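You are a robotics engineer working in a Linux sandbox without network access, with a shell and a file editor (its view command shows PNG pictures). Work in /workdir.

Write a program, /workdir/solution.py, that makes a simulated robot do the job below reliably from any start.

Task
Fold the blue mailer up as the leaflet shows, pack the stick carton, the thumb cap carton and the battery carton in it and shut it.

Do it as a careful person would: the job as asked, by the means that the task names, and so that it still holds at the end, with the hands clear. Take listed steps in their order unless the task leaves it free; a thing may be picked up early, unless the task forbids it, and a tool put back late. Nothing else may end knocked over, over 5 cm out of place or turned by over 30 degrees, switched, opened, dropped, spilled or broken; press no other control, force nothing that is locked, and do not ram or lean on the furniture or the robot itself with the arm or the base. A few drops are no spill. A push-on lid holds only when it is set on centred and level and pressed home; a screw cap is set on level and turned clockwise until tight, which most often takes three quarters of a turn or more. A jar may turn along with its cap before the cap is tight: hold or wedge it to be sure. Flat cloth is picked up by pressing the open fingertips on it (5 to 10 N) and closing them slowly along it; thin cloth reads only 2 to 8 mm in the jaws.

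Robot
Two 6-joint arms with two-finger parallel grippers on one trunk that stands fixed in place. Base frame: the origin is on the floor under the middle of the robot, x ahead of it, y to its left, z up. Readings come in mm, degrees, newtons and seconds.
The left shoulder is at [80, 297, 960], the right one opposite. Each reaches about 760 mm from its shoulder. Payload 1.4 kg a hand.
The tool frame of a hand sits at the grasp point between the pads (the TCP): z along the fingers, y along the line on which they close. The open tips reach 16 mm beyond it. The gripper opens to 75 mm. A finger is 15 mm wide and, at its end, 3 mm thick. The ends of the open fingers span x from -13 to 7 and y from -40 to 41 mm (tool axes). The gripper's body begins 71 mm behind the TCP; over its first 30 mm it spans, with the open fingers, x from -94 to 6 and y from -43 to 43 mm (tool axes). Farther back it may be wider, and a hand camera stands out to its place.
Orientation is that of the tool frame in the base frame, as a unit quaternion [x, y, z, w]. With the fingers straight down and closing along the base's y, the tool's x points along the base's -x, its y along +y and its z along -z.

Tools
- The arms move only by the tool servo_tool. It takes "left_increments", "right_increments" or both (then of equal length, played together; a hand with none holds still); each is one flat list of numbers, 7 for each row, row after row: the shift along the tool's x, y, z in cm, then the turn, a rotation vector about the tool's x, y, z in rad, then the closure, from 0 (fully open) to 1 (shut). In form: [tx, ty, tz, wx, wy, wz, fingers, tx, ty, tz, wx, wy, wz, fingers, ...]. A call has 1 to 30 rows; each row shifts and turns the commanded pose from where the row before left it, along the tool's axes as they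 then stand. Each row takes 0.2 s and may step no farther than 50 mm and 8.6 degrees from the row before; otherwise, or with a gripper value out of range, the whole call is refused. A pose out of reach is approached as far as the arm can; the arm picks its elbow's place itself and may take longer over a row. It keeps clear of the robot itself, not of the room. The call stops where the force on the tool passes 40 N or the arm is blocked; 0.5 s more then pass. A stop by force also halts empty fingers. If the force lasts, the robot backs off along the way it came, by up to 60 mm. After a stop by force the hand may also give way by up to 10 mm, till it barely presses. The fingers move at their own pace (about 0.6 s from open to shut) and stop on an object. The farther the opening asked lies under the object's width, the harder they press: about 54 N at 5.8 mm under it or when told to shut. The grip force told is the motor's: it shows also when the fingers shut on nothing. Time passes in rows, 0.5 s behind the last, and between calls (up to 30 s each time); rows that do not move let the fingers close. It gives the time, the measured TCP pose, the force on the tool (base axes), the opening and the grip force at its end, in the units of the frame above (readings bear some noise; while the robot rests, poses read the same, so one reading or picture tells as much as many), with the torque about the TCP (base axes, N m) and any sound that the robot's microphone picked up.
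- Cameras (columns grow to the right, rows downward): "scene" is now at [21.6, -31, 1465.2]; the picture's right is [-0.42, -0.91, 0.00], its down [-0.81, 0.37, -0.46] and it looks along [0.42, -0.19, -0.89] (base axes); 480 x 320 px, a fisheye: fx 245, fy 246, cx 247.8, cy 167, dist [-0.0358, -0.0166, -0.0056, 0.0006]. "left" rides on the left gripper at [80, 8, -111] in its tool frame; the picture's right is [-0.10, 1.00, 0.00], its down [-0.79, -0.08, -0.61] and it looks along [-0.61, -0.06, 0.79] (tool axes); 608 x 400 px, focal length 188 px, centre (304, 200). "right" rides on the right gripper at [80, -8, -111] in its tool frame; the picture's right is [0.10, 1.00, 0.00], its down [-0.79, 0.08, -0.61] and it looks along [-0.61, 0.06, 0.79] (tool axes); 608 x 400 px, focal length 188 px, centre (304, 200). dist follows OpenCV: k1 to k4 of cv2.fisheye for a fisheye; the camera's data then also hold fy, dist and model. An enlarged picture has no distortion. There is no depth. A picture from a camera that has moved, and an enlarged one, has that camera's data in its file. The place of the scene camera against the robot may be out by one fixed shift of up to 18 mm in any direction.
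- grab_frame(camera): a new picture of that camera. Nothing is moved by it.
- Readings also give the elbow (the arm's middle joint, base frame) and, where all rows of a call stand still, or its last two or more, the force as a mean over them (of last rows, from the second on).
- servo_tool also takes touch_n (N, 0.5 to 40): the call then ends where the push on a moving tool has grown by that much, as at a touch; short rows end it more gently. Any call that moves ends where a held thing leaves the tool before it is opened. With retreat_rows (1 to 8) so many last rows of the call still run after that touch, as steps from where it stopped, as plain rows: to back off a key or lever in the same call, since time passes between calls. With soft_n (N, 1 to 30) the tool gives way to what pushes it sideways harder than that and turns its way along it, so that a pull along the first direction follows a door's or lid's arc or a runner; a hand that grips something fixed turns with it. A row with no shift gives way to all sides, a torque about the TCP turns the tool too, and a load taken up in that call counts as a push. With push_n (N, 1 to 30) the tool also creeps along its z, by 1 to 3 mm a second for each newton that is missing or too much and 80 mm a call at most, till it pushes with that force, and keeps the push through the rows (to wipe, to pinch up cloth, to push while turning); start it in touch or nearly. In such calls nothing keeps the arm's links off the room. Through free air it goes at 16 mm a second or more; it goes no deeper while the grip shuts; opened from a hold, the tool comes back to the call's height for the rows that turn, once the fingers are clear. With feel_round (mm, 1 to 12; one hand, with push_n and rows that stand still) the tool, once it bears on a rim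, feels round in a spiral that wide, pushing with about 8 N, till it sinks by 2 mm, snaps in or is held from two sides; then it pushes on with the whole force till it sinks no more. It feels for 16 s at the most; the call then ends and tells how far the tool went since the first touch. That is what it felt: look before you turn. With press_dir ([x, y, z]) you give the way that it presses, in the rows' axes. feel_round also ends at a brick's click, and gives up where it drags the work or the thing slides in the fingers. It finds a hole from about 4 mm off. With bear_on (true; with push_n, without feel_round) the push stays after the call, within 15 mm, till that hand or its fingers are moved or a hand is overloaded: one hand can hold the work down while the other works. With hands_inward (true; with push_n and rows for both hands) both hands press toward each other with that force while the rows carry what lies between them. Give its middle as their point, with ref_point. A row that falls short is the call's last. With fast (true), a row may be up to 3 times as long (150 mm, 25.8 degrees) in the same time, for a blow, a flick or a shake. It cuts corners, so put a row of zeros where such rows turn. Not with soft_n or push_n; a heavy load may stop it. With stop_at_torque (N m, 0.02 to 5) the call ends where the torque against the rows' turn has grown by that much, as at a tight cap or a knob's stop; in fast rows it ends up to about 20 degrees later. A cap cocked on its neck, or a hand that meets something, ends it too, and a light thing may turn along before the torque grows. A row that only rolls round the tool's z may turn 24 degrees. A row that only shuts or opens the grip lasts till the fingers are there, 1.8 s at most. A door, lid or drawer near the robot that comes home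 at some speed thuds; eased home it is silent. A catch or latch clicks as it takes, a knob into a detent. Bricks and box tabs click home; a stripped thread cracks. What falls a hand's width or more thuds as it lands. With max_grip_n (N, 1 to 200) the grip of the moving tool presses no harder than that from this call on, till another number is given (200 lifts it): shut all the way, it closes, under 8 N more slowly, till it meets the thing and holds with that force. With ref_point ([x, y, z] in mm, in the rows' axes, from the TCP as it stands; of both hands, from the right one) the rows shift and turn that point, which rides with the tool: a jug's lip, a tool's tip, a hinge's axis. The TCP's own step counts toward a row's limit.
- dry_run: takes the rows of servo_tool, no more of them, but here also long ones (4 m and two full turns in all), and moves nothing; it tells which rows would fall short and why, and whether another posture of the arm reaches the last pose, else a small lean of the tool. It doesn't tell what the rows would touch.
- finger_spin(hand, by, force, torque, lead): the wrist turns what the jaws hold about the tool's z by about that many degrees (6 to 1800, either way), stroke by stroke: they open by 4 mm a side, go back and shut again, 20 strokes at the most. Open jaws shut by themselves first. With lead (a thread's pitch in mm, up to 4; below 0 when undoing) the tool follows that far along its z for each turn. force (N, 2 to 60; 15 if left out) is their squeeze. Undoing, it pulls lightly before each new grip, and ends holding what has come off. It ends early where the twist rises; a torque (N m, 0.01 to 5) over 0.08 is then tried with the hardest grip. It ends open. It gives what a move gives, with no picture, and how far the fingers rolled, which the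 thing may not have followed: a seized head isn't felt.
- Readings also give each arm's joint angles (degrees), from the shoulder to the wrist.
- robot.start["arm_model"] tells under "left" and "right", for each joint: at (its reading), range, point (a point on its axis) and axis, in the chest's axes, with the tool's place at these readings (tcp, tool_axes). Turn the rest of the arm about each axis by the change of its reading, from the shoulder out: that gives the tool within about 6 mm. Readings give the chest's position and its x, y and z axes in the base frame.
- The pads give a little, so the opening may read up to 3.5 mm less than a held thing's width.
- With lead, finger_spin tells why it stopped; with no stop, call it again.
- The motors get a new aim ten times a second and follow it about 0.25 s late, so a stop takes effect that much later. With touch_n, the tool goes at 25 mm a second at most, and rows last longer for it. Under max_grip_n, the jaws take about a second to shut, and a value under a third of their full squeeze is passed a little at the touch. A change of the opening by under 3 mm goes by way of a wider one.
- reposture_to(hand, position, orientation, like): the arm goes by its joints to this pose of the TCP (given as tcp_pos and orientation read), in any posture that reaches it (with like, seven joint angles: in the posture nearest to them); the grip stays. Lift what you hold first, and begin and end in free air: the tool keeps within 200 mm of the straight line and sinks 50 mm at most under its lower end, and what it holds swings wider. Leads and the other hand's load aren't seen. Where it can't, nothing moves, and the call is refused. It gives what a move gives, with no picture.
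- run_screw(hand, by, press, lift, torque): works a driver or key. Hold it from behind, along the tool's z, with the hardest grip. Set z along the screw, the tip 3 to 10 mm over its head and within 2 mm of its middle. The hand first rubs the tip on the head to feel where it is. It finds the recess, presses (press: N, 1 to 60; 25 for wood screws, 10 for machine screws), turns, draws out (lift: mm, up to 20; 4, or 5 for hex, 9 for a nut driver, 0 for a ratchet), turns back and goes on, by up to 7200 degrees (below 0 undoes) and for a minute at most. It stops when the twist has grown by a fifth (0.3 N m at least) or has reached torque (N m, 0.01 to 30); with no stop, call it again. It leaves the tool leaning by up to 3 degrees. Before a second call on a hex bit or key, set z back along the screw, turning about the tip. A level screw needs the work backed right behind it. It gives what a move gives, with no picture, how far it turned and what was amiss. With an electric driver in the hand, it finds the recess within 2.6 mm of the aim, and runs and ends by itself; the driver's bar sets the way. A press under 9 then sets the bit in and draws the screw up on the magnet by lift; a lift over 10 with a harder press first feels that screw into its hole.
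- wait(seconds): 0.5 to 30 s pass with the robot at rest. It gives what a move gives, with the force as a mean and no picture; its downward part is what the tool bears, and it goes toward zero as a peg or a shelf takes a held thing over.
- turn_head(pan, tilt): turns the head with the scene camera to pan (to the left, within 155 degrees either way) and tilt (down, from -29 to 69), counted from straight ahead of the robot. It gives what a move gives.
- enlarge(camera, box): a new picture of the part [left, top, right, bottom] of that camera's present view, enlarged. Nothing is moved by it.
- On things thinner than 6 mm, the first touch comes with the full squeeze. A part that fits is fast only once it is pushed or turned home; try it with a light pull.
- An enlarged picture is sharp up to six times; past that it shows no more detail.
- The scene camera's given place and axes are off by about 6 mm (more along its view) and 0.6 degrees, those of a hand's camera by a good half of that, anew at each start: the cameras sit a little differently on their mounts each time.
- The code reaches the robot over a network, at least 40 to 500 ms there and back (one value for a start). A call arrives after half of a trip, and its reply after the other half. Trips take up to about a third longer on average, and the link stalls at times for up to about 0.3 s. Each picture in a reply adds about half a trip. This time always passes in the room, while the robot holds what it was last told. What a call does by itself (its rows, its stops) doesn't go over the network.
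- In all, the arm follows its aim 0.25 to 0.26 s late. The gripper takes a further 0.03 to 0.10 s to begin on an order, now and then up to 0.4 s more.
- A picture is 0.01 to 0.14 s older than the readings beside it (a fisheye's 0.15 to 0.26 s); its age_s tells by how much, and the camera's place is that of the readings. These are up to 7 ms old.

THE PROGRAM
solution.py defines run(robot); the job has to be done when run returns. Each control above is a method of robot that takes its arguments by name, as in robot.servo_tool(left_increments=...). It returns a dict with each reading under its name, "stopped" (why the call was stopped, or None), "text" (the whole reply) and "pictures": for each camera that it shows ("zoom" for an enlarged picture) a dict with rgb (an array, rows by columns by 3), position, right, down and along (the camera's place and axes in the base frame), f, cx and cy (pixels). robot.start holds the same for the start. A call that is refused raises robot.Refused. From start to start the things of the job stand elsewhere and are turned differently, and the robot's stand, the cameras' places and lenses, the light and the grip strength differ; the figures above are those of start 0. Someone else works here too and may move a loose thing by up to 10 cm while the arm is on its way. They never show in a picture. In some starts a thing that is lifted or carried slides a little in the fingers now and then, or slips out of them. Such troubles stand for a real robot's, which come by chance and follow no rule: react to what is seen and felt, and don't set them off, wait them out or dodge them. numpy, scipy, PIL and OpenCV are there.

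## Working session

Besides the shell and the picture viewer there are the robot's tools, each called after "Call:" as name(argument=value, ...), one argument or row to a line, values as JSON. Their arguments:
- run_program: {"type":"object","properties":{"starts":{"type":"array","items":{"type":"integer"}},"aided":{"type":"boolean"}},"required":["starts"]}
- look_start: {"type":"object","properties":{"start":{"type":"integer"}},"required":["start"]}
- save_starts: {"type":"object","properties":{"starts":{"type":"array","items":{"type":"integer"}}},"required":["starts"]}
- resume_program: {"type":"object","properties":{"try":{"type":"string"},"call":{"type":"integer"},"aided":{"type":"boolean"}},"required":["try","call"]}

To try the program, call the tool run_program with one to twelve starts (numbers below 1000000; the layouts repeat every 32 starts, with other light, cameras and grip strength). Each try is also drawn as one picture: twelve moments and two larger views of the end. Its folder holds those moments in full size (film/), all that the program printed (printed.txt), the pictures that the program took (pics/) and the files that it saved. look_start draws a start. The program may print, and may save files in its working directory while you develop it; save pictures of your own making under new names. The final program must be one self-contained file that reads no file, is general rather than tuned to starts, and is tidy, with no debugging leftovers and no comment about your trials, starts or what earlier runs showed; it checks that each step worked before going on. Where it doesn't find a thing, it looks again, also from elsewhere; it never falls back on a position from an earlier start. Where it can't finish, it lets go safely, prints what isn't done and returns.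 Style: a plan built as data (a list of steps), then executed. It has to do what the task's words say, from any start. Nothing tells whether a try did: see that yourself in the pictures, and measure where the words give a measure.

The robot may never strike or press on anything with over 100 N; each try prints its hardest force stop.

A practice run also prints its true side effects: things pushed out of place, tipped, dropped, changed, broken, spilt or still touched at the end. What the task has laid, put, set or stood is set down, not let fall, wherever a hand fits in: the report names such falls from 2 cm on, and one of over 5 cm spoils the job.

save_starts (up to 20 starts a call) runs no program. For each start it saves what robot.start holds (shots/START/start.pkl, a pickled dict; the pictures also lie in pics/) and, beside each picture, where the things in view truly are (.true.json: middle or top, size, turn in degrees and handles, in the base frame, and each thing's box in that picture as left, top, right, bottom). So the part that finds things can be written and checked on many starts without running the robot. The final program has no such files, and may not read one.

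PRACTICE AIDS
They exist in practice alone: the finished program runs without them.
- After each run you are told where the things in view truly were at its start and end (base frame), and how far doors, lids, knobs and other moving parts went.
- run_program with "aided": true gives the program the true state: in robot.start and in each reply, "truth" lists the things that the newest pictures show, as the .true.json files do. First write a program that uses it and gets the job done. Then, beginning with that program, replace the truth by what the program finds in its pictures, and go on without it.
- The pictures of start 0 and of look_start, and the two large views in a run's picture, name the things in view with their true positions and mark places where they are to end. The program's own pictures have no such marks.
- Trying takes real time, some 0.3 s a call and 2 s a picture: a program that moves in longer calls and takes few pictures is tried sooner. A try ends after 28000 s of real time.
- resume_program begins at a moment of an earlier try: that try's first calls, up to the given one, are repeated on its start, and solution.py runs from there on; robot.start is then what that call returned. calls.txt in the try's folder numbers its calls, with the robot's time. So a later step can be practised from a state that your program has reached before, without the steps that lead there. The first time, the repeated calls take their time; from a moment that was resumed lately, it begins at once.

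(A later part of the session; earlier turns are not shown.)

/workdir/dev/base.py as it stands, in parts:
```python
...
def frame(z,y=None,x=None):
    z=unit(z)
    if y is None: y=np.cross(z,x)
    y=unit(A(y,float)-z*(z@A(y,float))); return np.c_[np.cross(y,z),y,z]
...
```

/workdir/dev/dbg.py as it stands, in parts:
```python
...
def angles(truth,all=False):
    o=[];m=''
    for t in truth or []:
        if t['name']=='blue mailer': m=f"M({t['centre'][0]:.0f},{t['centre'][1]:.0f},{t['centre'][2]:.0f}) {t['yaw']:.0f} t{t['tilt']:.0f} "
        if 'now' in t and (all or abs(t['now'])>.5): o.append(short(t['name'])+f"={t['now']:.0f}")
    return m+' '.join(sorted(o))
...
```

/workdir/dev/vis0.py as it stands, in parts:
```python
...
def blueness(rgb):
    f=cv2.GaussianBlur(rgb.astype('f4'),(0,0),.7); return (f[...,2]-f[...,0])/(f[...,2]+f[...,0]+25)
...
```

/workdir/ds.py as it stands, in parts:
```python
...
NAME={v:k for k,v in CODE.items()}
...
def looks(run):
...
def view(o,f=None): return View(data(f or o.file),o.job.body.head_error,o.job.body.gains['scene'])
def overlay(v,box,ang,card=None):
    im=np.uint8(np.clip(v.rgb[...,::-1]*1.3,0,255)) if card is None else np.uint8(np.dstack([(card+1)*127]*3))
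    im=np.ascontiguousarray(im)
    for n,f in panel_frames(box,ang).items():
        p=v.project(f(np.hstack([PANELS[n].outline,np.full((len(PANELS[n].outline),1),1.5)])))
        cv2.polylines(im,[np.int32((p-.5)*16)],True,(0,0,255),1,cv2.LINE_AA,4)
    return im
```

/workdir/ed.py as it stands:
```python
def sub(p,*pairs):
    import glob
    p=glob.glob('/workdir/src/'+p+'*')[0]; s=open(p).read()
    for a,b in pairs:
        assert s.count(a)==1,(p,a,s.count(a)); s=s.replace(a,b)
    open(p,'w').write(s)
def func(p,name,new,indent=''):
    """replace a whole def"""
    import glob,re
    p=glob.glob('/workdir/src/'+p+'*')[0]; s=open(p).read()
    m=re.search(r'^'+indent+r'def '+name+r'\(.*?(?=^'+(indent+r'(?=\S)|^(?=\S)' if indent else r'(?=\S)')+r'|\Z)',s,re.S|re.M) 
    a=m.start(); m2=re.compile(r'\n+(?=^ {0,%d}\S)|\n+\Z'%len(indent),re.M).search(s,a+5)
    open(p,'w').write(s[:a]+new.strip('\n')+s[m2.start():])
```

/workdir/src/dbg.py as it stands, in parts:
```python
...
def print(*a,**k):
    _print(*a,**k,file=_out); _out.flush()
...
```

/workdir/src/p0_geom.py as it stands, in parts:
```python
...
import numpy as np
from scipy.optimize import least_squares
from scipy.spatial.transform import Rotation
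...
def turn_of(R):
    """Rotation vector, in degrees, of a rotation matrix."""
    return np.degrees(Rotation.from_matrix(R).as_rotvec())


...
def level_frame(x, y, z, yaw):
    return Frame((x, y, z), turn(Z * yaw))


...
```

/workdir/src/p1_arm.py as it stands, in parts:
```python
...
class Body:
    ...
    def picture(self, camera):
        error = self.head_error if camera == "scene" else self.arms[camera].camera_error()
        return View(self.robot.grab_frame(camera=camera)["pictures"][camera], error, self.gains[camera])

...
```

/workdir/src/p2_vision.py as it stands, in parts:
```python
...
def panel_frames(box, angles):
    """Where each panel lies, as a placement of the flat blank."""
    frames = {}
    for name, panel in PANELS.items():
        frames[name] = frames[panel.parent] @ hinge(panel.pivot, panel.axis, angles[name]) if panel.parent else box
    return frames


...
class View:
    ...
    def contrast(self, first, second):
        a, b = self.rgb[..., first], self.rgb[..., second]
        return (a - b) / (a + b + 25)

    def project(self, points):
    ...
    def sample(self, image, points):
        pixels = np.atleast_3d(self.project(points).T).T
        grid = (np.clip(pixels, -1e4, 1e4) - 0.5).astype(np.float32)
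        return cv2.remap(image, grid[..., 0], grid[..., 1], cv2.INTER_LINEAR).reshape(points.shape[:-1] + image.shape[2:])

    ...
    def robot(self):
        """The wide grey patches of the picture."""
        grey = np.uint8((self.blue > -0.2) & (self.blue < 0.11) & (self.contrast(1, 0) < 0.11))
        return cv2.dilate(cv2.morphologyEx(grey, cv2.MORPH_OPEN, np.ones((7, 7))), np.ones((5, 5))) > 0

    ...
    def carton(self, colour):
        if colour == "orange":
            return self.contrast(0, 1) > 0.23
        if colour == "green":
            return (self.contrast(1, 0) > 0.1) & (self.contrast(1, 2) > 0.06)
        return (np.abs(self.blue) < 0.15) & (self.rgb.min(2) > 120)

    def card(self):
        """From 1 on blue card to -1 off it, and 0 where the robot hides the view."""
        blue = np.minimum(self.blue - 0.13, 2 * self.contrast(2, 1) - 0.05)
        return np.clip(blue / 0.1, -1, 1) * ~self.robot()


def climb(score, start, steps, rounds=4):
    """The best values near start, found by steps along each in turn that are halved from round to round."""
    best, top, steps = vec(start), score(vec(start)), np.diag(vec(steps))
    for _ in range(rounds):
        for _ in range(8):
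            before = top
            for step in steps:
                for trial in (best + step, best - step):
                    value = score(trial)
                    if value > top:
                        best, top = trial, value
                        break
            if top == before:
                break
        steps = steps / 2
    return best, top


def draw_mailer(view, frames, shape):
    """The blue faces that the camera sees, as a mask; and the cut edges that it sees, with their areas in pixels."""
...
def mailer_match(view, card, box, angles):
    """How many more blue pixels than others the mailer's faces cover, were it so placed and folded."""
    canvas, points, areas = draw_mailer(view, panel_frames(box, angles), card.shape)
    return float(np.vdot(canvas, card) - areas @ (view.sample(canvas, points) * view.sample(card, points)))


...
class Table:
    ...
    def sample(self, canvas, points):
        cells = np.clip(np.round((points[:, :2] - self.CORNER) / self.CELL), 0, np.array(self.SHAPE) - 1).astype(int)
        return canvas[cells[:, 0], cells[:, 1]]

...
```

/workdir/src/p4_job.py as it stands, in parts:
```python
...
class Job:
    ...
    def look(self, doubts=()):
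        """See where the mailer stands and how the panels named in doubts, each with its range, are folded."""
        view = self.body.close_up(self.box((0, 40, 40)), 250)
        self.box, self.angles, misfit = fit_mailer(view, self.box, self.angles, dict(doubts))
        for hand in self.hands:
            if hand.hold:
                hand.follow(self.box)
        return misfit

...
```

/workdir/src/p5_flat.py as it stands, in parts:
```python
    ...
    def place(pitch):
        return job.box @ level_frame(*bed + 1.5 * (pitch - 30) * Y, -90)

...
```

```bash
cd /workdir; cat lay.txt; nproc; ls runs | tail -20
```

```text
 0 tab x274..870 y-248..566 M(409,176,-29) s(423,-62)r434 t(695,-47)r684 b(540,-68)r533
 1 tab x232..718 y-164..604 M(354,169,1) s(537,-88)r522 t(358,-127)r345 b(449,-27)r475
 2 tab x322..930 y-278..454 M(444,132,18) s(403,-184)r362 t(689,-179)r641 b(508,-178)r464
 3 tab x230..742 y-238..560 M(429,134,5) s(584,-113)r556 t(436,-159)r402 b(299,-177)r269
 4 tab x336..934 y-192..618 M(454,231,14) s(505,-78)r497 t(641,-45)r634 b(654,36)r682
 5 tab x276..852 y-232..582 M(400,146,8) s(622,-54)r613 t(446,-167)r408 b(380,-129)r363
 6 tab x246..746 y-230..592 M(380,134,-1) s(285,-150)r270 t(395,-153)r366 b(471,-156)r435
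 7 tab x282..846 y-198..602 M(468,223,-5) s(353,-16)r408 t(478,-85)r470 b(350,-105)r349
 8 tab x232..804 y-180..636 M(392,200,15) s(519,-66)r515 t(406,-134)r384 b(323,-88)r338
 9 tab x324..926 y-192..622 M(460,208,12) s(478,-94)r466 t(622,16)r645 b(579,-106)r554
10 tab x280..810 y-112..648 M(397,264,26) s(379,35)r463 t(607,49)r649 b(585,-53)r580
11 tab x282..948 y-336..564 M(407,59,7) s(381,-243)r326 t(583,-174)r538 b(354,-139)r335
12 tab x282..794 y-230..574 M(430,195,-23) s(386,-99)r383 t(559,-161)r518 b(500,-63)r500
13 tab x274..884 y-180..642 M(452,245,-25) s(478,10)r520 t(450,-126)r427 b(645,-27)r646
14 tab x278..894 y-240..546 M(451,189,-33) s(427,-62)r437 t(353,-97)r356 b(432,-161)r397
15 tab x280..876 y-236..450 M(458,152,-15) s(353,-136)r336 t(496,-109)r476 b(601,-137)r565
16 tab x344..948 y-294..506 M(449,59,28) s(658,-178)r610 t(534,-217)r481 b(453,-211)r403
17 tab x330..924 y-132..648 M(455,277,7) s(624,29)r653 t(682,-84)r658 b(593,-79)r577
18 tab x372..948 y-118..648 M(490,212,14) s(467,-56)r475 t(732,42)r754 b(740,-56)r722
19 tab x238..948 y-352..586 M(413,85,175) s(335,-257)r278 t(460,-231)r406 b(562,-211)r510
20 tab x246..752 y-166..564 M(371,124,13) s(353,-146)r331 t(280,-86)r307 b(537,-58)r535
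21 tab x184..778 y-198..608 M(283,149,2) s(270,-143)r262 t(556,-120)r528 b(453,-123)r431
22 tab x204..928 y-268..648 M(283,29,13) s(381,-243)r326 t(538,-124)r509 b(522,-219)r469
23 tab x342..948 y-284..506 M(428,58,-4) s(598,-206)r546 t(719,-97)r690 b(499,-183)r454
24 tab x320..922 y-286..356 M(421,73,4) s(550,-221)r496 t(675,-197)r624 b(584,-152)r544
25 tab x306..924 y-230..596 M(384,150,4) s(513,-55)r515 t(320,-68)r348 b(527,-133)r496
26 tab x246..822 y-226..592 M(402,146,30) s(298,-127)r294 t(564,-124)r534 b(399,-92)r398
27 tab x284..756 y-124..648 M(427,248,-19) s(460,25)r515 t(567,18)r598 b(610,-68)r597
28 tab x216..948 y-332..606 M(379,-10,-27) s(379,-297)r319 t(402,-218)r352 b(288,-263)r231
29 tab x196..796 y-264..564 M(348,96,12) s(420,-203)r373 t(547,-184)r501 b(276,-207)r235
30 tab x294..892 y-140..648 M(437,244,-9) s(326,-33)r377 t(558,-14)r574 b(427,-78)r429
31 tab x180..758 y-182..644 M(361,218,-28) s(321,-131)r311 t(407,-24)r443 b(492,-64)r492
2
100_start25
100_start29
100_start3
100_start5
100_start7
100_start9
101_start0
101_start1
101_start10
101_start13
101_start16
101_start20
101_start22
101_start25
101_start29
101_start3
101_start31
101_start9
102_start1
103_start9
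```

```bash
cd /workdir; for s in 13 25 3; do echo "== $s"; grep -v resync runs/101_start$s/log.txt | awk '/^14 /,/^17 /' | grep -E "lock_side|click|^1[4-7] |!|>>" | cut -c1-170 | head -42; done; for d in runs/101_*; do echo $d $(grep -A1 "heard: click" $d/log.txt | grep lock_side | awk '{print $1}') $(grep lock_side $d/log.txt | awk '{print $1}' | tr '\n' ' '); done
```

```text
== 13
14 set the back wall upright c264 1704s  M(398,7,0) 
      269 l lock_side  [-2.  2.  0.] F [-3.  5. -4.] w9.4 M(393,4,4) LIW=110 LWT=70
      270 l lock_side  [-1.  0. -0.] F [-1.  2. -2.] w13.3 M(393,4,4) 
   >> 271 heard: click
      271 l lock_side  [-1. -3.  1.] F [ 0. -0. 21.] w9.4 M(392,4,3) LIW=93 LWT=87
      272 l lock_side  [ 1. -1.  2.] F [ 1. -0. -2.] w25.2 M(393,4,3) 
      274 l lock_side  [ 0. -0.  1.] F [ 1.  0. -2.] w0.0 M(393,4,3) 
15 roll the left wall over c275 1805s  M(393,4,3) 
16 loosen the right side flap c287 1883s  M(388,5,3) 
      292 r lock_side  [-1.  0. -2.] F [-2.  1. -3.] w8.6 M(387,6,4) RIW=110 RWT=70
      293 r lock_side  [-1. -0. -2.] F [-0. -0.  0.] w12.6 M(387,6,4) 
      294 r lock_side  [ 1. -5.  6.] F [ 2. -8. 27.] w8.6 M(387,6,4) 
      295 r lock_side  [-0.  1.  1.] F [-1.  1. -2.] w24.5 M(387,6,4) RIW=104 RWT=75
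   >> 296 heard: click
      297 r lock_side  [-0. -1.  2.] F [-1. -1. -2.] w0.0 M(387,6,4) RIW=97 RWT=82
17 roll the right wall over c298 1971s  M(387,6,4) 
== 25
14 set the back wall upright c205 1253s  M(403,26,-2) 
      210 l lock_side  [-1.  3. -1.] F [-2.  1. -3.] w8.4 M(401,24,-3) LFE=90 LIW=112
      211 l lock_side  [-2.  3. -1.] F [-1.  1. -2.] w12.5 M(401,24,-3) 
      212 l lock_side  [-0.  0.  6.] F [ 2. -4. 25.] w9.1 M(399,24,-3) 
      213 l lock_side  [2. 2. 1.] F [ 1.  0. -1.] w25.4 M(399,24,-2) LIW=66 LOW=51 LWT=38
      215 l lock_side  [-0.  3.  1.] F [ 0. -0. -2.] w0.0 M(398,24,-3) LBE=84 LOW=47
  ! check 216 M(398,24,-3) 
  ! check 217 M(398,24,-3) 
      222 l lock_side  [-22.  14.  13.] F [-4.  0.  1.] w0.0 M(397,26,-7) LIW=98 LWT=59 RBE=86
      223 l lock_side  [-26.  16.  15.] F [-4.  1.  0.] w12.5 M(398,29,-8) RFE=89
      224 l lock_side  [-23.  10.   8.] F [-3. -1. 20.] w0.0 M(398,29,-8) LIW=94 LWT=64
      225 l lock_side  [ 1.  3. -2.] F [-1.  1. -2.] w25.0 M(400,39,-11) LIW=66 LOW=51 LWT=40 RBE=80
      227 l lock_side  [-2.  2.  1.] F [ 0. -0. -2.] w0.0 M(404,40,-14) FW=39 LBE=83 LFE=76 LOW=37 RFE=86
  ! check 228 M(404,40,-14) 
  ! check 229 M(404,40,-14) 
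      234 l lock_side  [0. 6. 2.] F [-0.  1. -1.] w0.0 M(405,41,-14) LFE=80
      235 l lock_side  [1. 6. 2.] F [-1.  2.  0.] w13.0 M(405,41,-14) 
      236 l lock_side  [ 8. 11. -2.] F [ 1.  3. 12.] w0.0 M(404,41,-14) LBE=64 LFE=71 LOW=8
      237 l lock_side  [1. 3. 1.] F [-1.  2. -1.] w25.0 M(402,40,-12) LBE=55 LFE=76
      239 l lock_side  [ 0.  3. -2.] F [-0.  0. -1.] w0.0 M(401,40,-12) LBE=65 LFE=0
  ! check 240 M(401,40,-12) 
  ! check 241 M(401,40,-12) 
      246 l lock_side  [ 0.  4. -1.] F [ 0.  1. -0.] w0.0 M(401,40,-12) LWT=39
      247 l lock_side  [ 0.  4. -1.] F [-1.  0. -2.] w13.0 M(401,40,-12) 
      248 l lock_side  [  6. -13.  -4.] F [ 2. -9. 26.] w0.0 M(400,40,-12) LOW=1
      249 l lock_side  [-0.  4. -0.] F [-0.  1. -0.] w25.0 M(400,40,-12) LOW=7
      251 l lock_side  [ 1.  3. -1.] F [ 0.  1. -2.] w0.0 M(400,40,-12) LFE=0
  ! check 252 M(400,40,-12) 
15 roll the left wall over c252 1610s its check failed M(400,40,-12) 
== 3
14 set the back wall upright c232 1515s  M(392,15,0) 
      237 l lock_side  [-2.  0. -1.] F [-1.  2. -3.] w9.0 M(384,10,2) LFE=90 LIW=110 LWT=70 RBE=93
      238 l lock_side  [-2.  1.  1.] F [-1.  1. -1.] w13.0 M(384,10,2) 
   >> 239 heard: click
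      239 l lock_side  [-4. -1.  3.] F [ 0. -5. 22.] w9.2 M(384,11,2) LIW=99 LWT=82
      240 l lock_side  [-1. -1.  1.] F [-0.  1. -2.] w24.8 M(384,11,2) 
      242 l lock_side  [-1.  1.  1.] F [-1.  1. -1.] w0.0 M(384,11,1) 
15 roll the left wall over c243 1608s  M(384,11,1) 
16 loosen the right side flap c255 1693s  M(375,12,0) 
   >> 262 right hand out of reach, approached as far as the arm can: row 10 (row 10: the arm would meet the other arm; short by 11
  ! failed 262 a pose was out of reach ['roll_side:1540', '_go3:1885'] M(389,12,-1) RBE=90 RIW=66 ROW=90 RWT=91
  ! check 267 M(388,12,-2) 
   >> 268 left hand out of reach, approached as far as the arm can: row 2 (row 2: the arm would meet the robot's body; short by 21
  ! failed 268 a pose was out of reach ['roll_side:1537', 'steady:1326', 'relieve:861'] M(388,12,-2) 
  ! check 272 M(388,12,-2) 
   >> 273 left hand out of reach, approached as far as the arm can: row 1 (row 1: the arm would meet the robot's body; short by 19
  ! failed 273 a pose was out of reach ['roll_side:1537', 'steady:1326', 'relieve:861'] M(388,12,-2) 
  ! check 277 M(388,12,-2) 
   >> 278 left hand out of reach, approached as far as the arm can: row 1 (row 1: the arm would meet the robot's body; short by 19
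  ! failed 278 a pose was out of reach ['roll_side:1537', 'steady:1326', 'relieve:861'] M(388,12,-2) 
17 roll the right wall over c281 1815s a pose was out of reach M(388,12,-2) 
runs/101_start0 246 274 244 245 246 247 249 272 273 274 275 277
runs/101_start1 234 257 232 233 234 235 237 255 256 257 258 260
runs/101_start10
runs/101_start13 271 297 269 270 271 272 274 292 293 294 295 297
runs/101_start16 225 252 222 223 224 225 227 247 248 249 250 252
runs/101_start20 227 250 225 226 227 228 230 248 249 250 251 253
runs/101_start22 256 279 242 243 244 245 247 254 255 256 257 259 277 278 279 280 282
runs/101_start25 210 211 212 213 215 222 223 224 225 227 234 235 236 237 239 246 247 248 249 251
runs/101_start29 270 299 268 269 270 271 273 294 295 296 297 299
runs/101_start3 239 237 238 239 240 242
runs/101_start31 301 324 299 300 301 302 304 322 323 324 325 327
runs/101_start9 268 291 266 267 268 269 271 289 290 291 292 294
```

```bash
cd /workdir; ls; for s in 0 1 9 13 16 20 22 29 31; do echo "== $s"; grep -v "^      " runs/101_start$s/log.txt | grep -v resync | awk '/^21 /,/^END/' | grep -E "look|^2[2-5]|!" | cut -c1-130 | head -22; done | head -150
```

```text
__pycache__
cal.pkl
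dev
dryb.pkl
ds.py
ed.py
f.png
fake.py
keep
last.sh
lay.txt
m.png
mk.sh
mont.py
old
pics
rect.png
rect_raw.png
rep.py
runs
shots
solution.py
src
start0
x
zs.sh
== 0
  ! failed 395 the fingers have not got the card ['fold_tuck:1600', 'take:857', 'bear_down:869'] M(373,102,27) 
    look 403 e(-1,2,-1) TF=2/0 BW=83/83 L=-21/-20 mis3658
  ! check 403 M(373,102,27) 
    look 407 e(-2,3,-1) BW=83/83 L=-20/-20 mis3602
    look 409 e(-1,4,0) BW=83/83 L=-19/-20 mis3532
    look 414 e(-0,2,-1) BW=84/83 L=0/1 TF=75/74 mis0
22 fold the tuck flap c414 2715s  M(399,13,1) 
    look 421 e(-0,4,-1) BW=84/83 L=6/1 RLW=98/97 mis3502
23 fold the right wing c421 2796s  M(399,14,1) 
    look 425 e(-1,4,-1) BW=84/85 L=6/1 mis3464
    look 430 e(-1,3,0) BW=84/85 L=6/3 LLW=99/97 mis3451
24 fold the left wing c430 2898s  M(402,14,0) 
    look 434 e(-1,2,-1) L=6/2 TF=74/74 mis3562
    look 443 e(-1,1,-0) L=91/79 TF=90/99 mis0
25 shut the lid c443 3068s  M(403,13,0) 
== 1
    look 321 e(-0,3,0) BW=83/83 L=-21/-20 mis4784
    look 323 e(0,3,0) BW=83/83 L=-20/-20 mis4526
    look 329 e(-0,1,0) BW=84/86 L=8/3 TF=66/67 mis931
22 fold the tuck flap c329 1857s  M(401,20,-1) 
    look 336 e(-0,3,0) BW=86/86 L=6/2 RLW=96/96 mis2367
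23 fold the right wing c336 1921s  M(402,20,-1) 
    look 340 e(-0,2,0) BW=86/87 L=3/2 mis2330
    look 345 e(-1,2,0) BW=86/87 L=3/1 LLW=96/94 mis2333
24 fold the left wing c345 2008s  M(404,20,-2) 
    look 349 e(-0,2,0) L=3/2 TF=65/67 mis2315
    look 358 e(0,2,0) L=92/34 TF=90/77 mis970
25 shut the lid c358 2130s  M(372,24,-10) 
== 9
    look 358 e(-0,2,0) BW=82/83 L=-20/-22 mis4002
    look 360 e(0,2,0) BW=82/83 L=-19/-22 mis3987
    look 366 e(1,-6,-1) BW=82/83 L=0/3 TF=76/71 mis1980
22 fold the tuck flap c366 2091s  M(394,11,1) 
    look 373 e(-1,-0,-1) BW=91/83 L=0/-2 RLW=96/95 mis4016
23 fold the right wing c373 2178s  M(395,10,1) 
    look 384 e(-0,8,0) BW=91/91 L=0/-5 mis4002
    look 390 e(-1,18,-0) BW=91/91 L=0/-0 LLW=100/99 mis6777
24 fold the left wing c390 2359s  M(398,11,0) 
    look 394 e(-1,12,-0) L=0/0 TF=68/81 mis5683
    look 403 e(-1,1,1) L=75/53 TF=88/66 mis0
  ! check 403 M(402,10,2) 
    look 404 e(-1,1,-1) L=58/53 mis0
  ! check 404 M(402,10,2) 
    look 407 e(-1,1,1) L=58/53 TF=60/66 mis0
    look 415 e(-2,1,-0) L=60/54 TF=84/64 mis0
  ! check 415 M(408,9,5) 
    look 416 e(-2,1,-0) L=76/54 mis0
  ! check 416 M(408,9,5) 
    look 419 e(-1,1,-0) L=76/54 TF=85/64 mis0
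    look 427 e(-1,4,-0) L=93/28 TF=90/72 mis532
25 shut the lid c427 2679s  M(393,63,4) LLW=99
== 13
    look 359 e(0,5,0) BW=84/83 L=-16/-18 mis3995
    look 361 e(2,6,1) BW=84/83 L=-16/-18 mis3940
    look 366 e(3,-2,-1) BW=84/83 L=0/3 TF=70/69 mis1715
22 fold the tuck flap c366 2398s  M(392,18,0) 
    look 373 e(1,5,1) BW=84/83 L=9/3 RLW=83/81 mis3978
23 fold the right wing c373 2497s  M(393,21,0) 
    look 377 e(1,7,1) BW=82/84 L=10/3 mis3892
    look 382 e(0,3,1) BW=82/84 L=10/-0 LLW=98/98 mis3959
24 fold the left wing c382 2617s  M(395,22,0) 
    look 386 e(1,2,-0) L=10/1 TF=70/69 mis3900
    look 395 e(1,5,0) L=103/88 TF=77/91 mis0
25 shut the lid c395 2758s  M(396,22,0) 
== 16
    look 320 e(0,3,-0) BW=84/82 L=-20/-18 mis3831
    look 322 e(1,4,-0) BW=84/82 L=-19/-17 mis3750
    look 327 e(0,2,-0) BW=84/82 L=0/2 TF=64/65 mis1211
22 fold the tuck flap c327 1893s  M(396,19,0) 
    look 334 e(1,-5,0) BW=84/82 L=2/2 RLW=98/96 mis4992
23 fold the right wing c334 1963s  M(397,20,0) 
    look 338 e(-1,-5,0) BW=84/85 L=2/2 mis5190
    look 344 e(-0,7,1) BW=91/85 L=2/4 LLW=20/24 mis3724
  ! check 344 M(401,18,-2) 
    look 348 e(-0,6,-1) LLW=24/24 mis3767
  ! check 348 M(400,19,-1) 
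    look 351 e(0,5,-0) BW=91/89 L=2/3 mis3810
    look 358 e(0,4,-0) BW=83/89 L=6/2 LLW=99/98 mis3841
24 fold the left wing c358 2194s  M(395,19,0) 
  ! failed 361 the fingertips have slid off the card ['shut_lid:1658', 'take:857', 'bear_down:873'] M(395,19,0) 
    look 366 e(-0,4,-0) L=6/2 mis3756
  ! check 366 M(395,19,0) 
    look 370 e(1,4,-0) L=6/2 TF=61/63 mis3825
    look 380 e(-4,33,21) L=118/2 TF=31/75 mis10414
25 shut the lid c380 2376s  M(390,54,-47) 
== 20
    look 315 e(2,3,0) BW=86/83 L=-33/-23 mis5205
    look 317 e(1,3,0) BW=86/83 L=-32/-23 mis4999
  ! failed 318 a pose was out of reach ['fold_tuck:1604', '_go3:1885'] M(394,19,0) 
    look 322 e(1,3,1) TF=-8/0 BW=86/83 L=-32/-23 mis5068
  ! check 322 M(395,18,0) 
    look 325 e(1,3,-0) BW=85/83 L=-30/-23 mis5127
  ! failed 326 a pose was out of reach ['fold_tuck:1604', '_go3:1885'] M(395,18,1) 
    look 330 e(1,3,-0) TF=-10/0 BW=84/83 L=-27/-23 mis5166
  ! check 330 M(396,18,1) 
  ! failed 331 stopped in row 4 (left hand): the force on the tool passed its limit at 44 N (the readings ['fold_tuck:1600', 'take
    look 335 e(-0,4,1) TF=-14/0 BW=84/83 L=-27/-23 mis4992
  ! check 335 M(391,15,0) 
    look 338 e(1,2,0) BW=84/83 L=-26/-23 mis4932
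    look 343 e(1,2,0) BW=84/85 L=6/3 TF=68/69 mis1166
22 fold the tuck flap c343 2142s  M(395,16,1) 
    look 350 e(1,-2,-1) BW=84/85 L=6/3 RLW=94/93 mis2386
23 fold the right wing c350 2235s  M(398,19,2) 
    look 357 e(1,-1,1) BW=84/87 L=6/3 mis2384
    look 363 e(1,-4,-0) BW=85/87 L=6/-2 LLW=96/96 mis2602
24 fold the left wing c363 2393s  M(400,20,1) 
    look 367 e(1,-3,0) L=6/2 TF=67/64 mis2348
    look 376 e(2,-4,0) L=90/88 TF=97/92 mis123
== 22
  ! failed 351 the fingers have not got the card ['fold_tuck:1600', 'take:857', 'bear_down:869'] M(381,97,24) 
    look 359 e(1,3,0) TF=0/0 BW=84/82 L=-21/-20 mis3910
  ! check 359 M(381,97,24) 
    look 364 e(1,4,1) BW=84/82 L=-26/-19 mis3833
    look 366 e(1,4,1) BW=84/82 L=-26/-19 mis3805
    look 371 e(0,2,0) BW=84/82 L=1/2 TF=68/68 mis0
22 fold the tuck flap c371 2543s  M(400,16,0) 
    look 378 e(1,3,0) BW=88/82 L=-2/4 RLW=98/98 mis2504
23 fold the right wing c378 2634s  M(400,17,0) 
    look 382 e(-0,3,-0) BW=88/85 L=-2/4 mis2522
    look 387 e(0,2,-0) BW=88/85 L=-2/3 LLW=98/96 mis2530
24 fold the left wing c387 2749s  M(402,17,0) 
    look 391 e(0,3,0) L=-2/2 TF=68/68 mis2495
    look 400 e(-1,1,0) L=94/87 TF=90/92 mis0
25 shut the lid c400 2873s  M(404,16,0) 
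== 29
    look 379 e(1,8,1) BW=92/83 L=-32/-3 mis6948
    look 381 e(2,7,1) BW=92/83 L=-33/-3 mis6909
    look 383 e(1,9,0) BW=93/83 L=-36/-3 mis7237
    look 385 e(1,4,0) BW=90/83 L=-32/-3 mis7088
  ! failed 387 the fingers have not got the tuck flap ['fold_tuck:1608'] M(395,24,0) 
    look 392 e(2,6,0) TF=-25/0 BW=89/83 L=-20/-3 mis6261
  ! check 392 M(396,24,0) 
    look 395 e(2,5,0) BW=89/83 L=-21/-3 mis6303
  ! failed 397 the fingers have not got the tuck flap ['fold_tuck:1608'] M(398,25,1) 
    look 401 e(2,4,1) TF=-25/-0 BW=88/83 L=-18/-1 mis6751
  ! check 401 M(398,25,0) 
    look 404 e(1,4,0) BW=88/83 L=-14/-1 mis6265
    look 410 e(1,10,1) BW=88/82 L=0/-31 TF=64/67 mis1310
22 fold the tuck flap c410 2386s  M(399,25,0) 
    look 413 e(0,13,1) BW=88/82 L=0/2 mis2052
    look 415 e(0,9,0) BW=87/82 L=0/2 mis1283
    look 417 e(0,11,1) BW=87/82 L=0/2 mis1315
    look 424 e(3,9,0) BW=87/82 L=-3/1 RLW=100/99 mis3733
23 fold the right wing c424 2516s  M(396,25,1) 
    look 428 e(-0,8,0) BW=87/83 L=-3/1 mis3650
    look 433 e(1,-3,-0) BW=88/83 L=-3/-3 LLW=100/98 mis4352
24 fold the left wing c433 2621s  M(400,26,1) 
== 31
    look 389 e(1,4,0) BW=82/83 L=-20/-24 mis3960
```

```bash
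cd /workdir; cat > e1.py <<'E'
from ed import *
sub('p2',('''    def card(self):
        """From 1 on blue card to -1 off it, and 0 where the robot hides the view."""
        blue = np.minimum(self.blue - 0.13, 2 * self.contrast(2, 1) - 0.05)
        return np.clip(blue / 0.1, -1, 1) * ~self.robot()
''','''    def blueness(self):
        """From 1 on blue card to -1 off it."""
        return np.clip(np.minimum(self.blue - 0.13, 2 * self.contrast(2, 1) - 0.05) / 0.1, -1, 1)

    def same_as(self, earlier):
        """The patches that look as they did in an earlier picture from the same place."""
        pixels = np.moveaxis(np.indices(self.blue.shape)[::-1], 0, -1) + 0.5
        rays = np.dstack([(pixels - self.centre) / self.scale, np.ones(self.blue.shape)])
        before = earlier.sample(earlier.rgb, earlier.frame.p + rays @ self.frame.R.T)
        now, before = (cv2.GaussianBlur(image, (0, 0), 1.5) for image in (self.rgb, before))
        alike = np.abs(now - before).max(2) < 6 + 0.12 * before.max(2)
        return cv2.morphologyEx(np.uint8(alike), cv2.MORPH_OPEN, np.ones((5, 5))) > 0

    def card(self, backdrop=None):
        """The blueness, but 0 where the robot or a carton may hide the mailer, and never card on the backdrop."""
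        card = self.blueness() * ~(self.robot() | self.carton("orange") | self.carton("green"))
        if backdrop:
            card = np.where(self.same_as(backdrop), -1.0 * (card <= 0), card)
        return card.astype(np.float32)

    def as_backdrop(self, blank):
        """This picture with the flat blank and all that is nearer than its middle blacked out."""
        hidden = draw_mailer(self, panel_frames(blank, dict.fromkeys(PANELS, 0)), self.blue.shape)[0]
        hidden[int(self.project(blank.p)[1]):] = 1
        self.rgb[cv2.dilate(hidden, np.ones((9, 9))) > 0] = 0
        return self
'''))
func('p2','climb','''
def climb(score, start, steps, rounds=4):
    """The best values near start, found by steps (one for each value, or rows of them) halved from round to round."""
    best, top, steps = vec(start), score(vec(start)), np.diag(steps) if np.ndim(steps) == 1 else np.array(steps)
    for _ in range(rounds):
        for _ in range(8):
            before = top
            for step in steps:
                for trial in (best + step, best - step):
                    value = score(trial)
                    if value > top:
                        best, top = trial, value
                        break
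            if top == before:
                break
        steps = steps / 2
    return best, top
''')
func('p2','fit_mailer','''
def fit_mailer(view, card, box, angles, doubts):
    """Fit the mailer's place and the angles named in doubts (each with its range) to a picture."""
    names = list(doubts)

    def state(values):
        return box @ level_frame(*values[:2], 0, values[2]), {**angles, **dict(zip(names, values[3:]))}

    def score(values):
        return mailer_match(view, card, *state(values)) - 0.5 * np.abs(values - expected).sum()

    expected = vec(0, 0, 0, [angles[name] for name in names])
    best = expected
    for steps in (vec(8, 8, 3, [8] * len(names)), vec(2, 2, 0.8, [3] * len(names))):
        best, _ = climb(score, best, steps, 2)
        for i, name in enumerate(names):
            best = max([best] + [vec(best[:3 + i], angle, best[4 + i:]) for angle in np.arange(*doubts[name], 3)],
                       key=score)
    for size in (4, 1.5):
        simplex = np.vstack([best, best + size * np.diag(vec(1, 1, 0.3, [1.5] * len(names)))])
        best = minimize(lambda values: -score(values), best, method="Nelder-Mead",
                        options={"initial_simplex": simplex, "xatol": 0.3, "fatol": 5, "maxfev": 150}).x
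    return state(best)
''')
sub('p0',('import least_squares','import least_squares, minimize'))
E
python3 e1.py
cat > ev.py <<'E'
from ds import *
import time,sys
lo,hi=map(int,sys.argv[1].split(':')); part=int(sys.argv[2]); rng=np.random.default_rng(1); R=[]
BD={}
for k,o in enumerate(looks(sys.argv[3] if len(sys.argv)>3 else '101')):
    if not lo<=o.step<=hi or o.step==25 and o.ang['lid']>20 or k%2!=part: continue
    if o.dir not in BD:
        BD[o.dir]=view(o,o.zs[max(c for c in o.zs if c<=o.n5)]).as_backdrop(o.job.box)
    v=view(o); names=list(o.seen); D={n:{'back':(40,95) if o.step<16 else(75,95),'lid':(-45,30),'tuck':(0,100)}.get(n,(-30,120)) for n in names}
    if o.step>=22: D.update({'back':(75,95),'lid':(-45,30)})
    ang=dict(o.ang)
    for n in D: ang[n]+=rng.normal()*(3 if n=='back' else 8)
    box=o.box@level_frame(*rng.normal(size=2)*4,0,rng.normal()*2)
    t=time.time(); b,a=fit_mailer(v,v.card(BD[o.dir]),box,ang,D); e=(b.p-o.box.p)@b.R
    err=[e[0],e[1],turn_of(b.R@o.box.R.T)[2]]
    bad=abs(e[0])>4 or abs(e[1]-2.5)>4 or any(abs(a[n]-o.ang[n])>7 for n in D)
    print('*' if bad else ' ',o.start,o.call,o.step,np.round(err),'was',o.err,' '.join(f"{NAME[n]}={a[n]:.0f}/{o.ang[n]:.0f}" for n in D),f'{time.time()-t:.1f}s',flush=True)
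E
(python3 ev.py 18:25 0 > /tmp/a0.txt & python3 ev.py 18:25 1 > /tmp/a1.txt; wait); cat /tmp/a0.txt /tmp/a1.txt | wc -l; cat /tmp/a0.txt /tmp/a1.txt | grep '^\*' | sort -k2,2n -k3,3n;  head -5 /tmp/a0.txt
```

```text
135
* 0 285 18 [-1.  3. -1.] was (0, 4, 0) BW=78/83 L=-13/-22 0.8s
* 0 414 22 [-0.  1. -1.] was (0, 2, -1) BW=77/83 L=12/1 TF=69/74 1.4s
* 0 421 23 [-1.  3. -1.] was (0, 4, -1) BW=94/83 L=-9/1 RLW=99/97 1.4s
* 0 430 24 [ 0.  3. -0.] was (-1, 3, 0) BW=75/85 L=19/3 LLW=96/97 1.4s
* 0 434 25 [ 0.  3. -0.] was (-1, 2, -1) L=5/2 TF=32/74 BW=86/86 1.2s
* 1 336 23 [ -1. -15.  -1.] was (0, 3, 0) BW=82/86 L=1/2 RLW=94/96 1.4s
* 1 340 24 [0. 3. 0.] was (0, 2, 0) BW=82/87 L=12/2 0.9s
* 9 339 20 [ 0. -1.  0.] was (0, 1, 0) BW=77/83 L=-11/-22 0.7s
* 9 373 23 [-1.  2. -1.] was (-1, 0, -1) BW=91/83 L=3/-2 RLW=96/95 1.2s
* 13 382 24 [1. 4. 1.] was (0, 3, 1) BW=91/84 L=-3/-0 LLW=99/98 1.4s
* 16 327 22 [-0.  4. -1.] was (0, 2, 0) BW=90/82 L=-12/2 TF=71/65 1.3s
* 16 334 23 [-1.  3. -1.] was (1, -5, 0) BW=74/82 L=22/2 RLW=94/96 1.4s
* 20 296 20 [ 1.  2. -0.] was (1, 3, 0) BW=87/83 L=-32/-23 0.7s
* 20 322 22 [0. 3. 0.] was (1, 3, 1) TF=-7/0 BW=81/83 L=-15/-23 1.0s
* 20 350 23 [1. 1. 0.] was (1, -2, -1) BW=74/85 L=25/3 RLW=93/93 1.3s
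* 20 367 25 [0. 3. 0.] was (1, -3, 0) L=10/2 TF=60/64 BW=85/87 1.3s
* 22 328 20 [1. 1. 0.] was (1, 3, 0) BW=78/82 L=-12/-21 0.9s
* 29 374 21 [1. 3. 0.] was (2, 2, 0) BW=88/83 L=-11/-3 0.9s
* 29 410 22 [ 0.  0. -2.] was (1, 10, 1) BW=95/82 L=-24/-31 TF=58/67 1.3s
* 29 437 25 [-1.  4. -0.] was (0, -3, 0) L=5/-1 TF=56/67 BW=86/88 1.2s
* 31 383 21 [-0.  2.  0.] was (0, 3, 0) BW=79/83 L=-16/-24 0.8s
* 31 397 22 [0. 9. 0.] was (-2, 5, 0) BW=87/83 L=1/2 TF=70/74 1.1s
* 31 402 23 [2. 8. 0.] was (-1, 5, 0) BW=90/83 L=-5/2 0.8s
* 31 427 24 [0. 3. 1.] was (-2, 4, 0) BW=81/86 L=12/-2 LLW=99/99 1.0s
* 0 285 18 [-1.  3. -1.] was (0, 4, 0) BW=78/83 L=-13/-22 0.8s
  0 308 19 [-0.  2. -0.] was (0, 4, 0) BW=83/83 L=-23/-22 0.7s
  0 343 21 [0. 3. 0.] was (0, 4, 0) BW=83/83 L=-22/-22 0.8s
  0 387 21 [ 0.  2. -0.] was (0, 3, 0) BW=83/83 L=-21/-22 0.8s
  0 407 22 [ 0.  4. -0.] was (-2, 3, -1) BW=83/83 L=-18/-20 0.8s
```

```bash
cd /workdir; cat > x1.py <<'E'
from ds import *
ims=[]
for o in looks('101'):
    if (o.start,o.call) in((1,336),(31,402),(0,434)):
        bd=view(o,o.zs[max(c for c in o.zs if c<=o.n5)]).as_backdrop(o.job.box); v=view(o); c=v.card(bd)
        ims.append(np.vstack([cv2.resize(overlay(v,o.box,o.ang,k),(500,500)) for k in(None,c)]))
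        print([round(mailer_match(v,c,o.box@level_frame(0,dy,0,0),o.ang)) for dy in range(-18,16,3)])
cv2.imwrite('m.png',np.hstack(ims))
E
python3 x1.py
```

```text
[13790, 14627, 15626, 16448, 17386, 18765, 20213, 19869, 18669, 17846, 17117, 16304]
[12668, 13617, 14749, 15761, 16851, 17809, 18590, 19072, 17092, 15903, 14974, 13892]
[4630, 5707, 6827, 8092, 9195, 10682, 11981, 11577, 10977, 9909, 8622, 7605]
```

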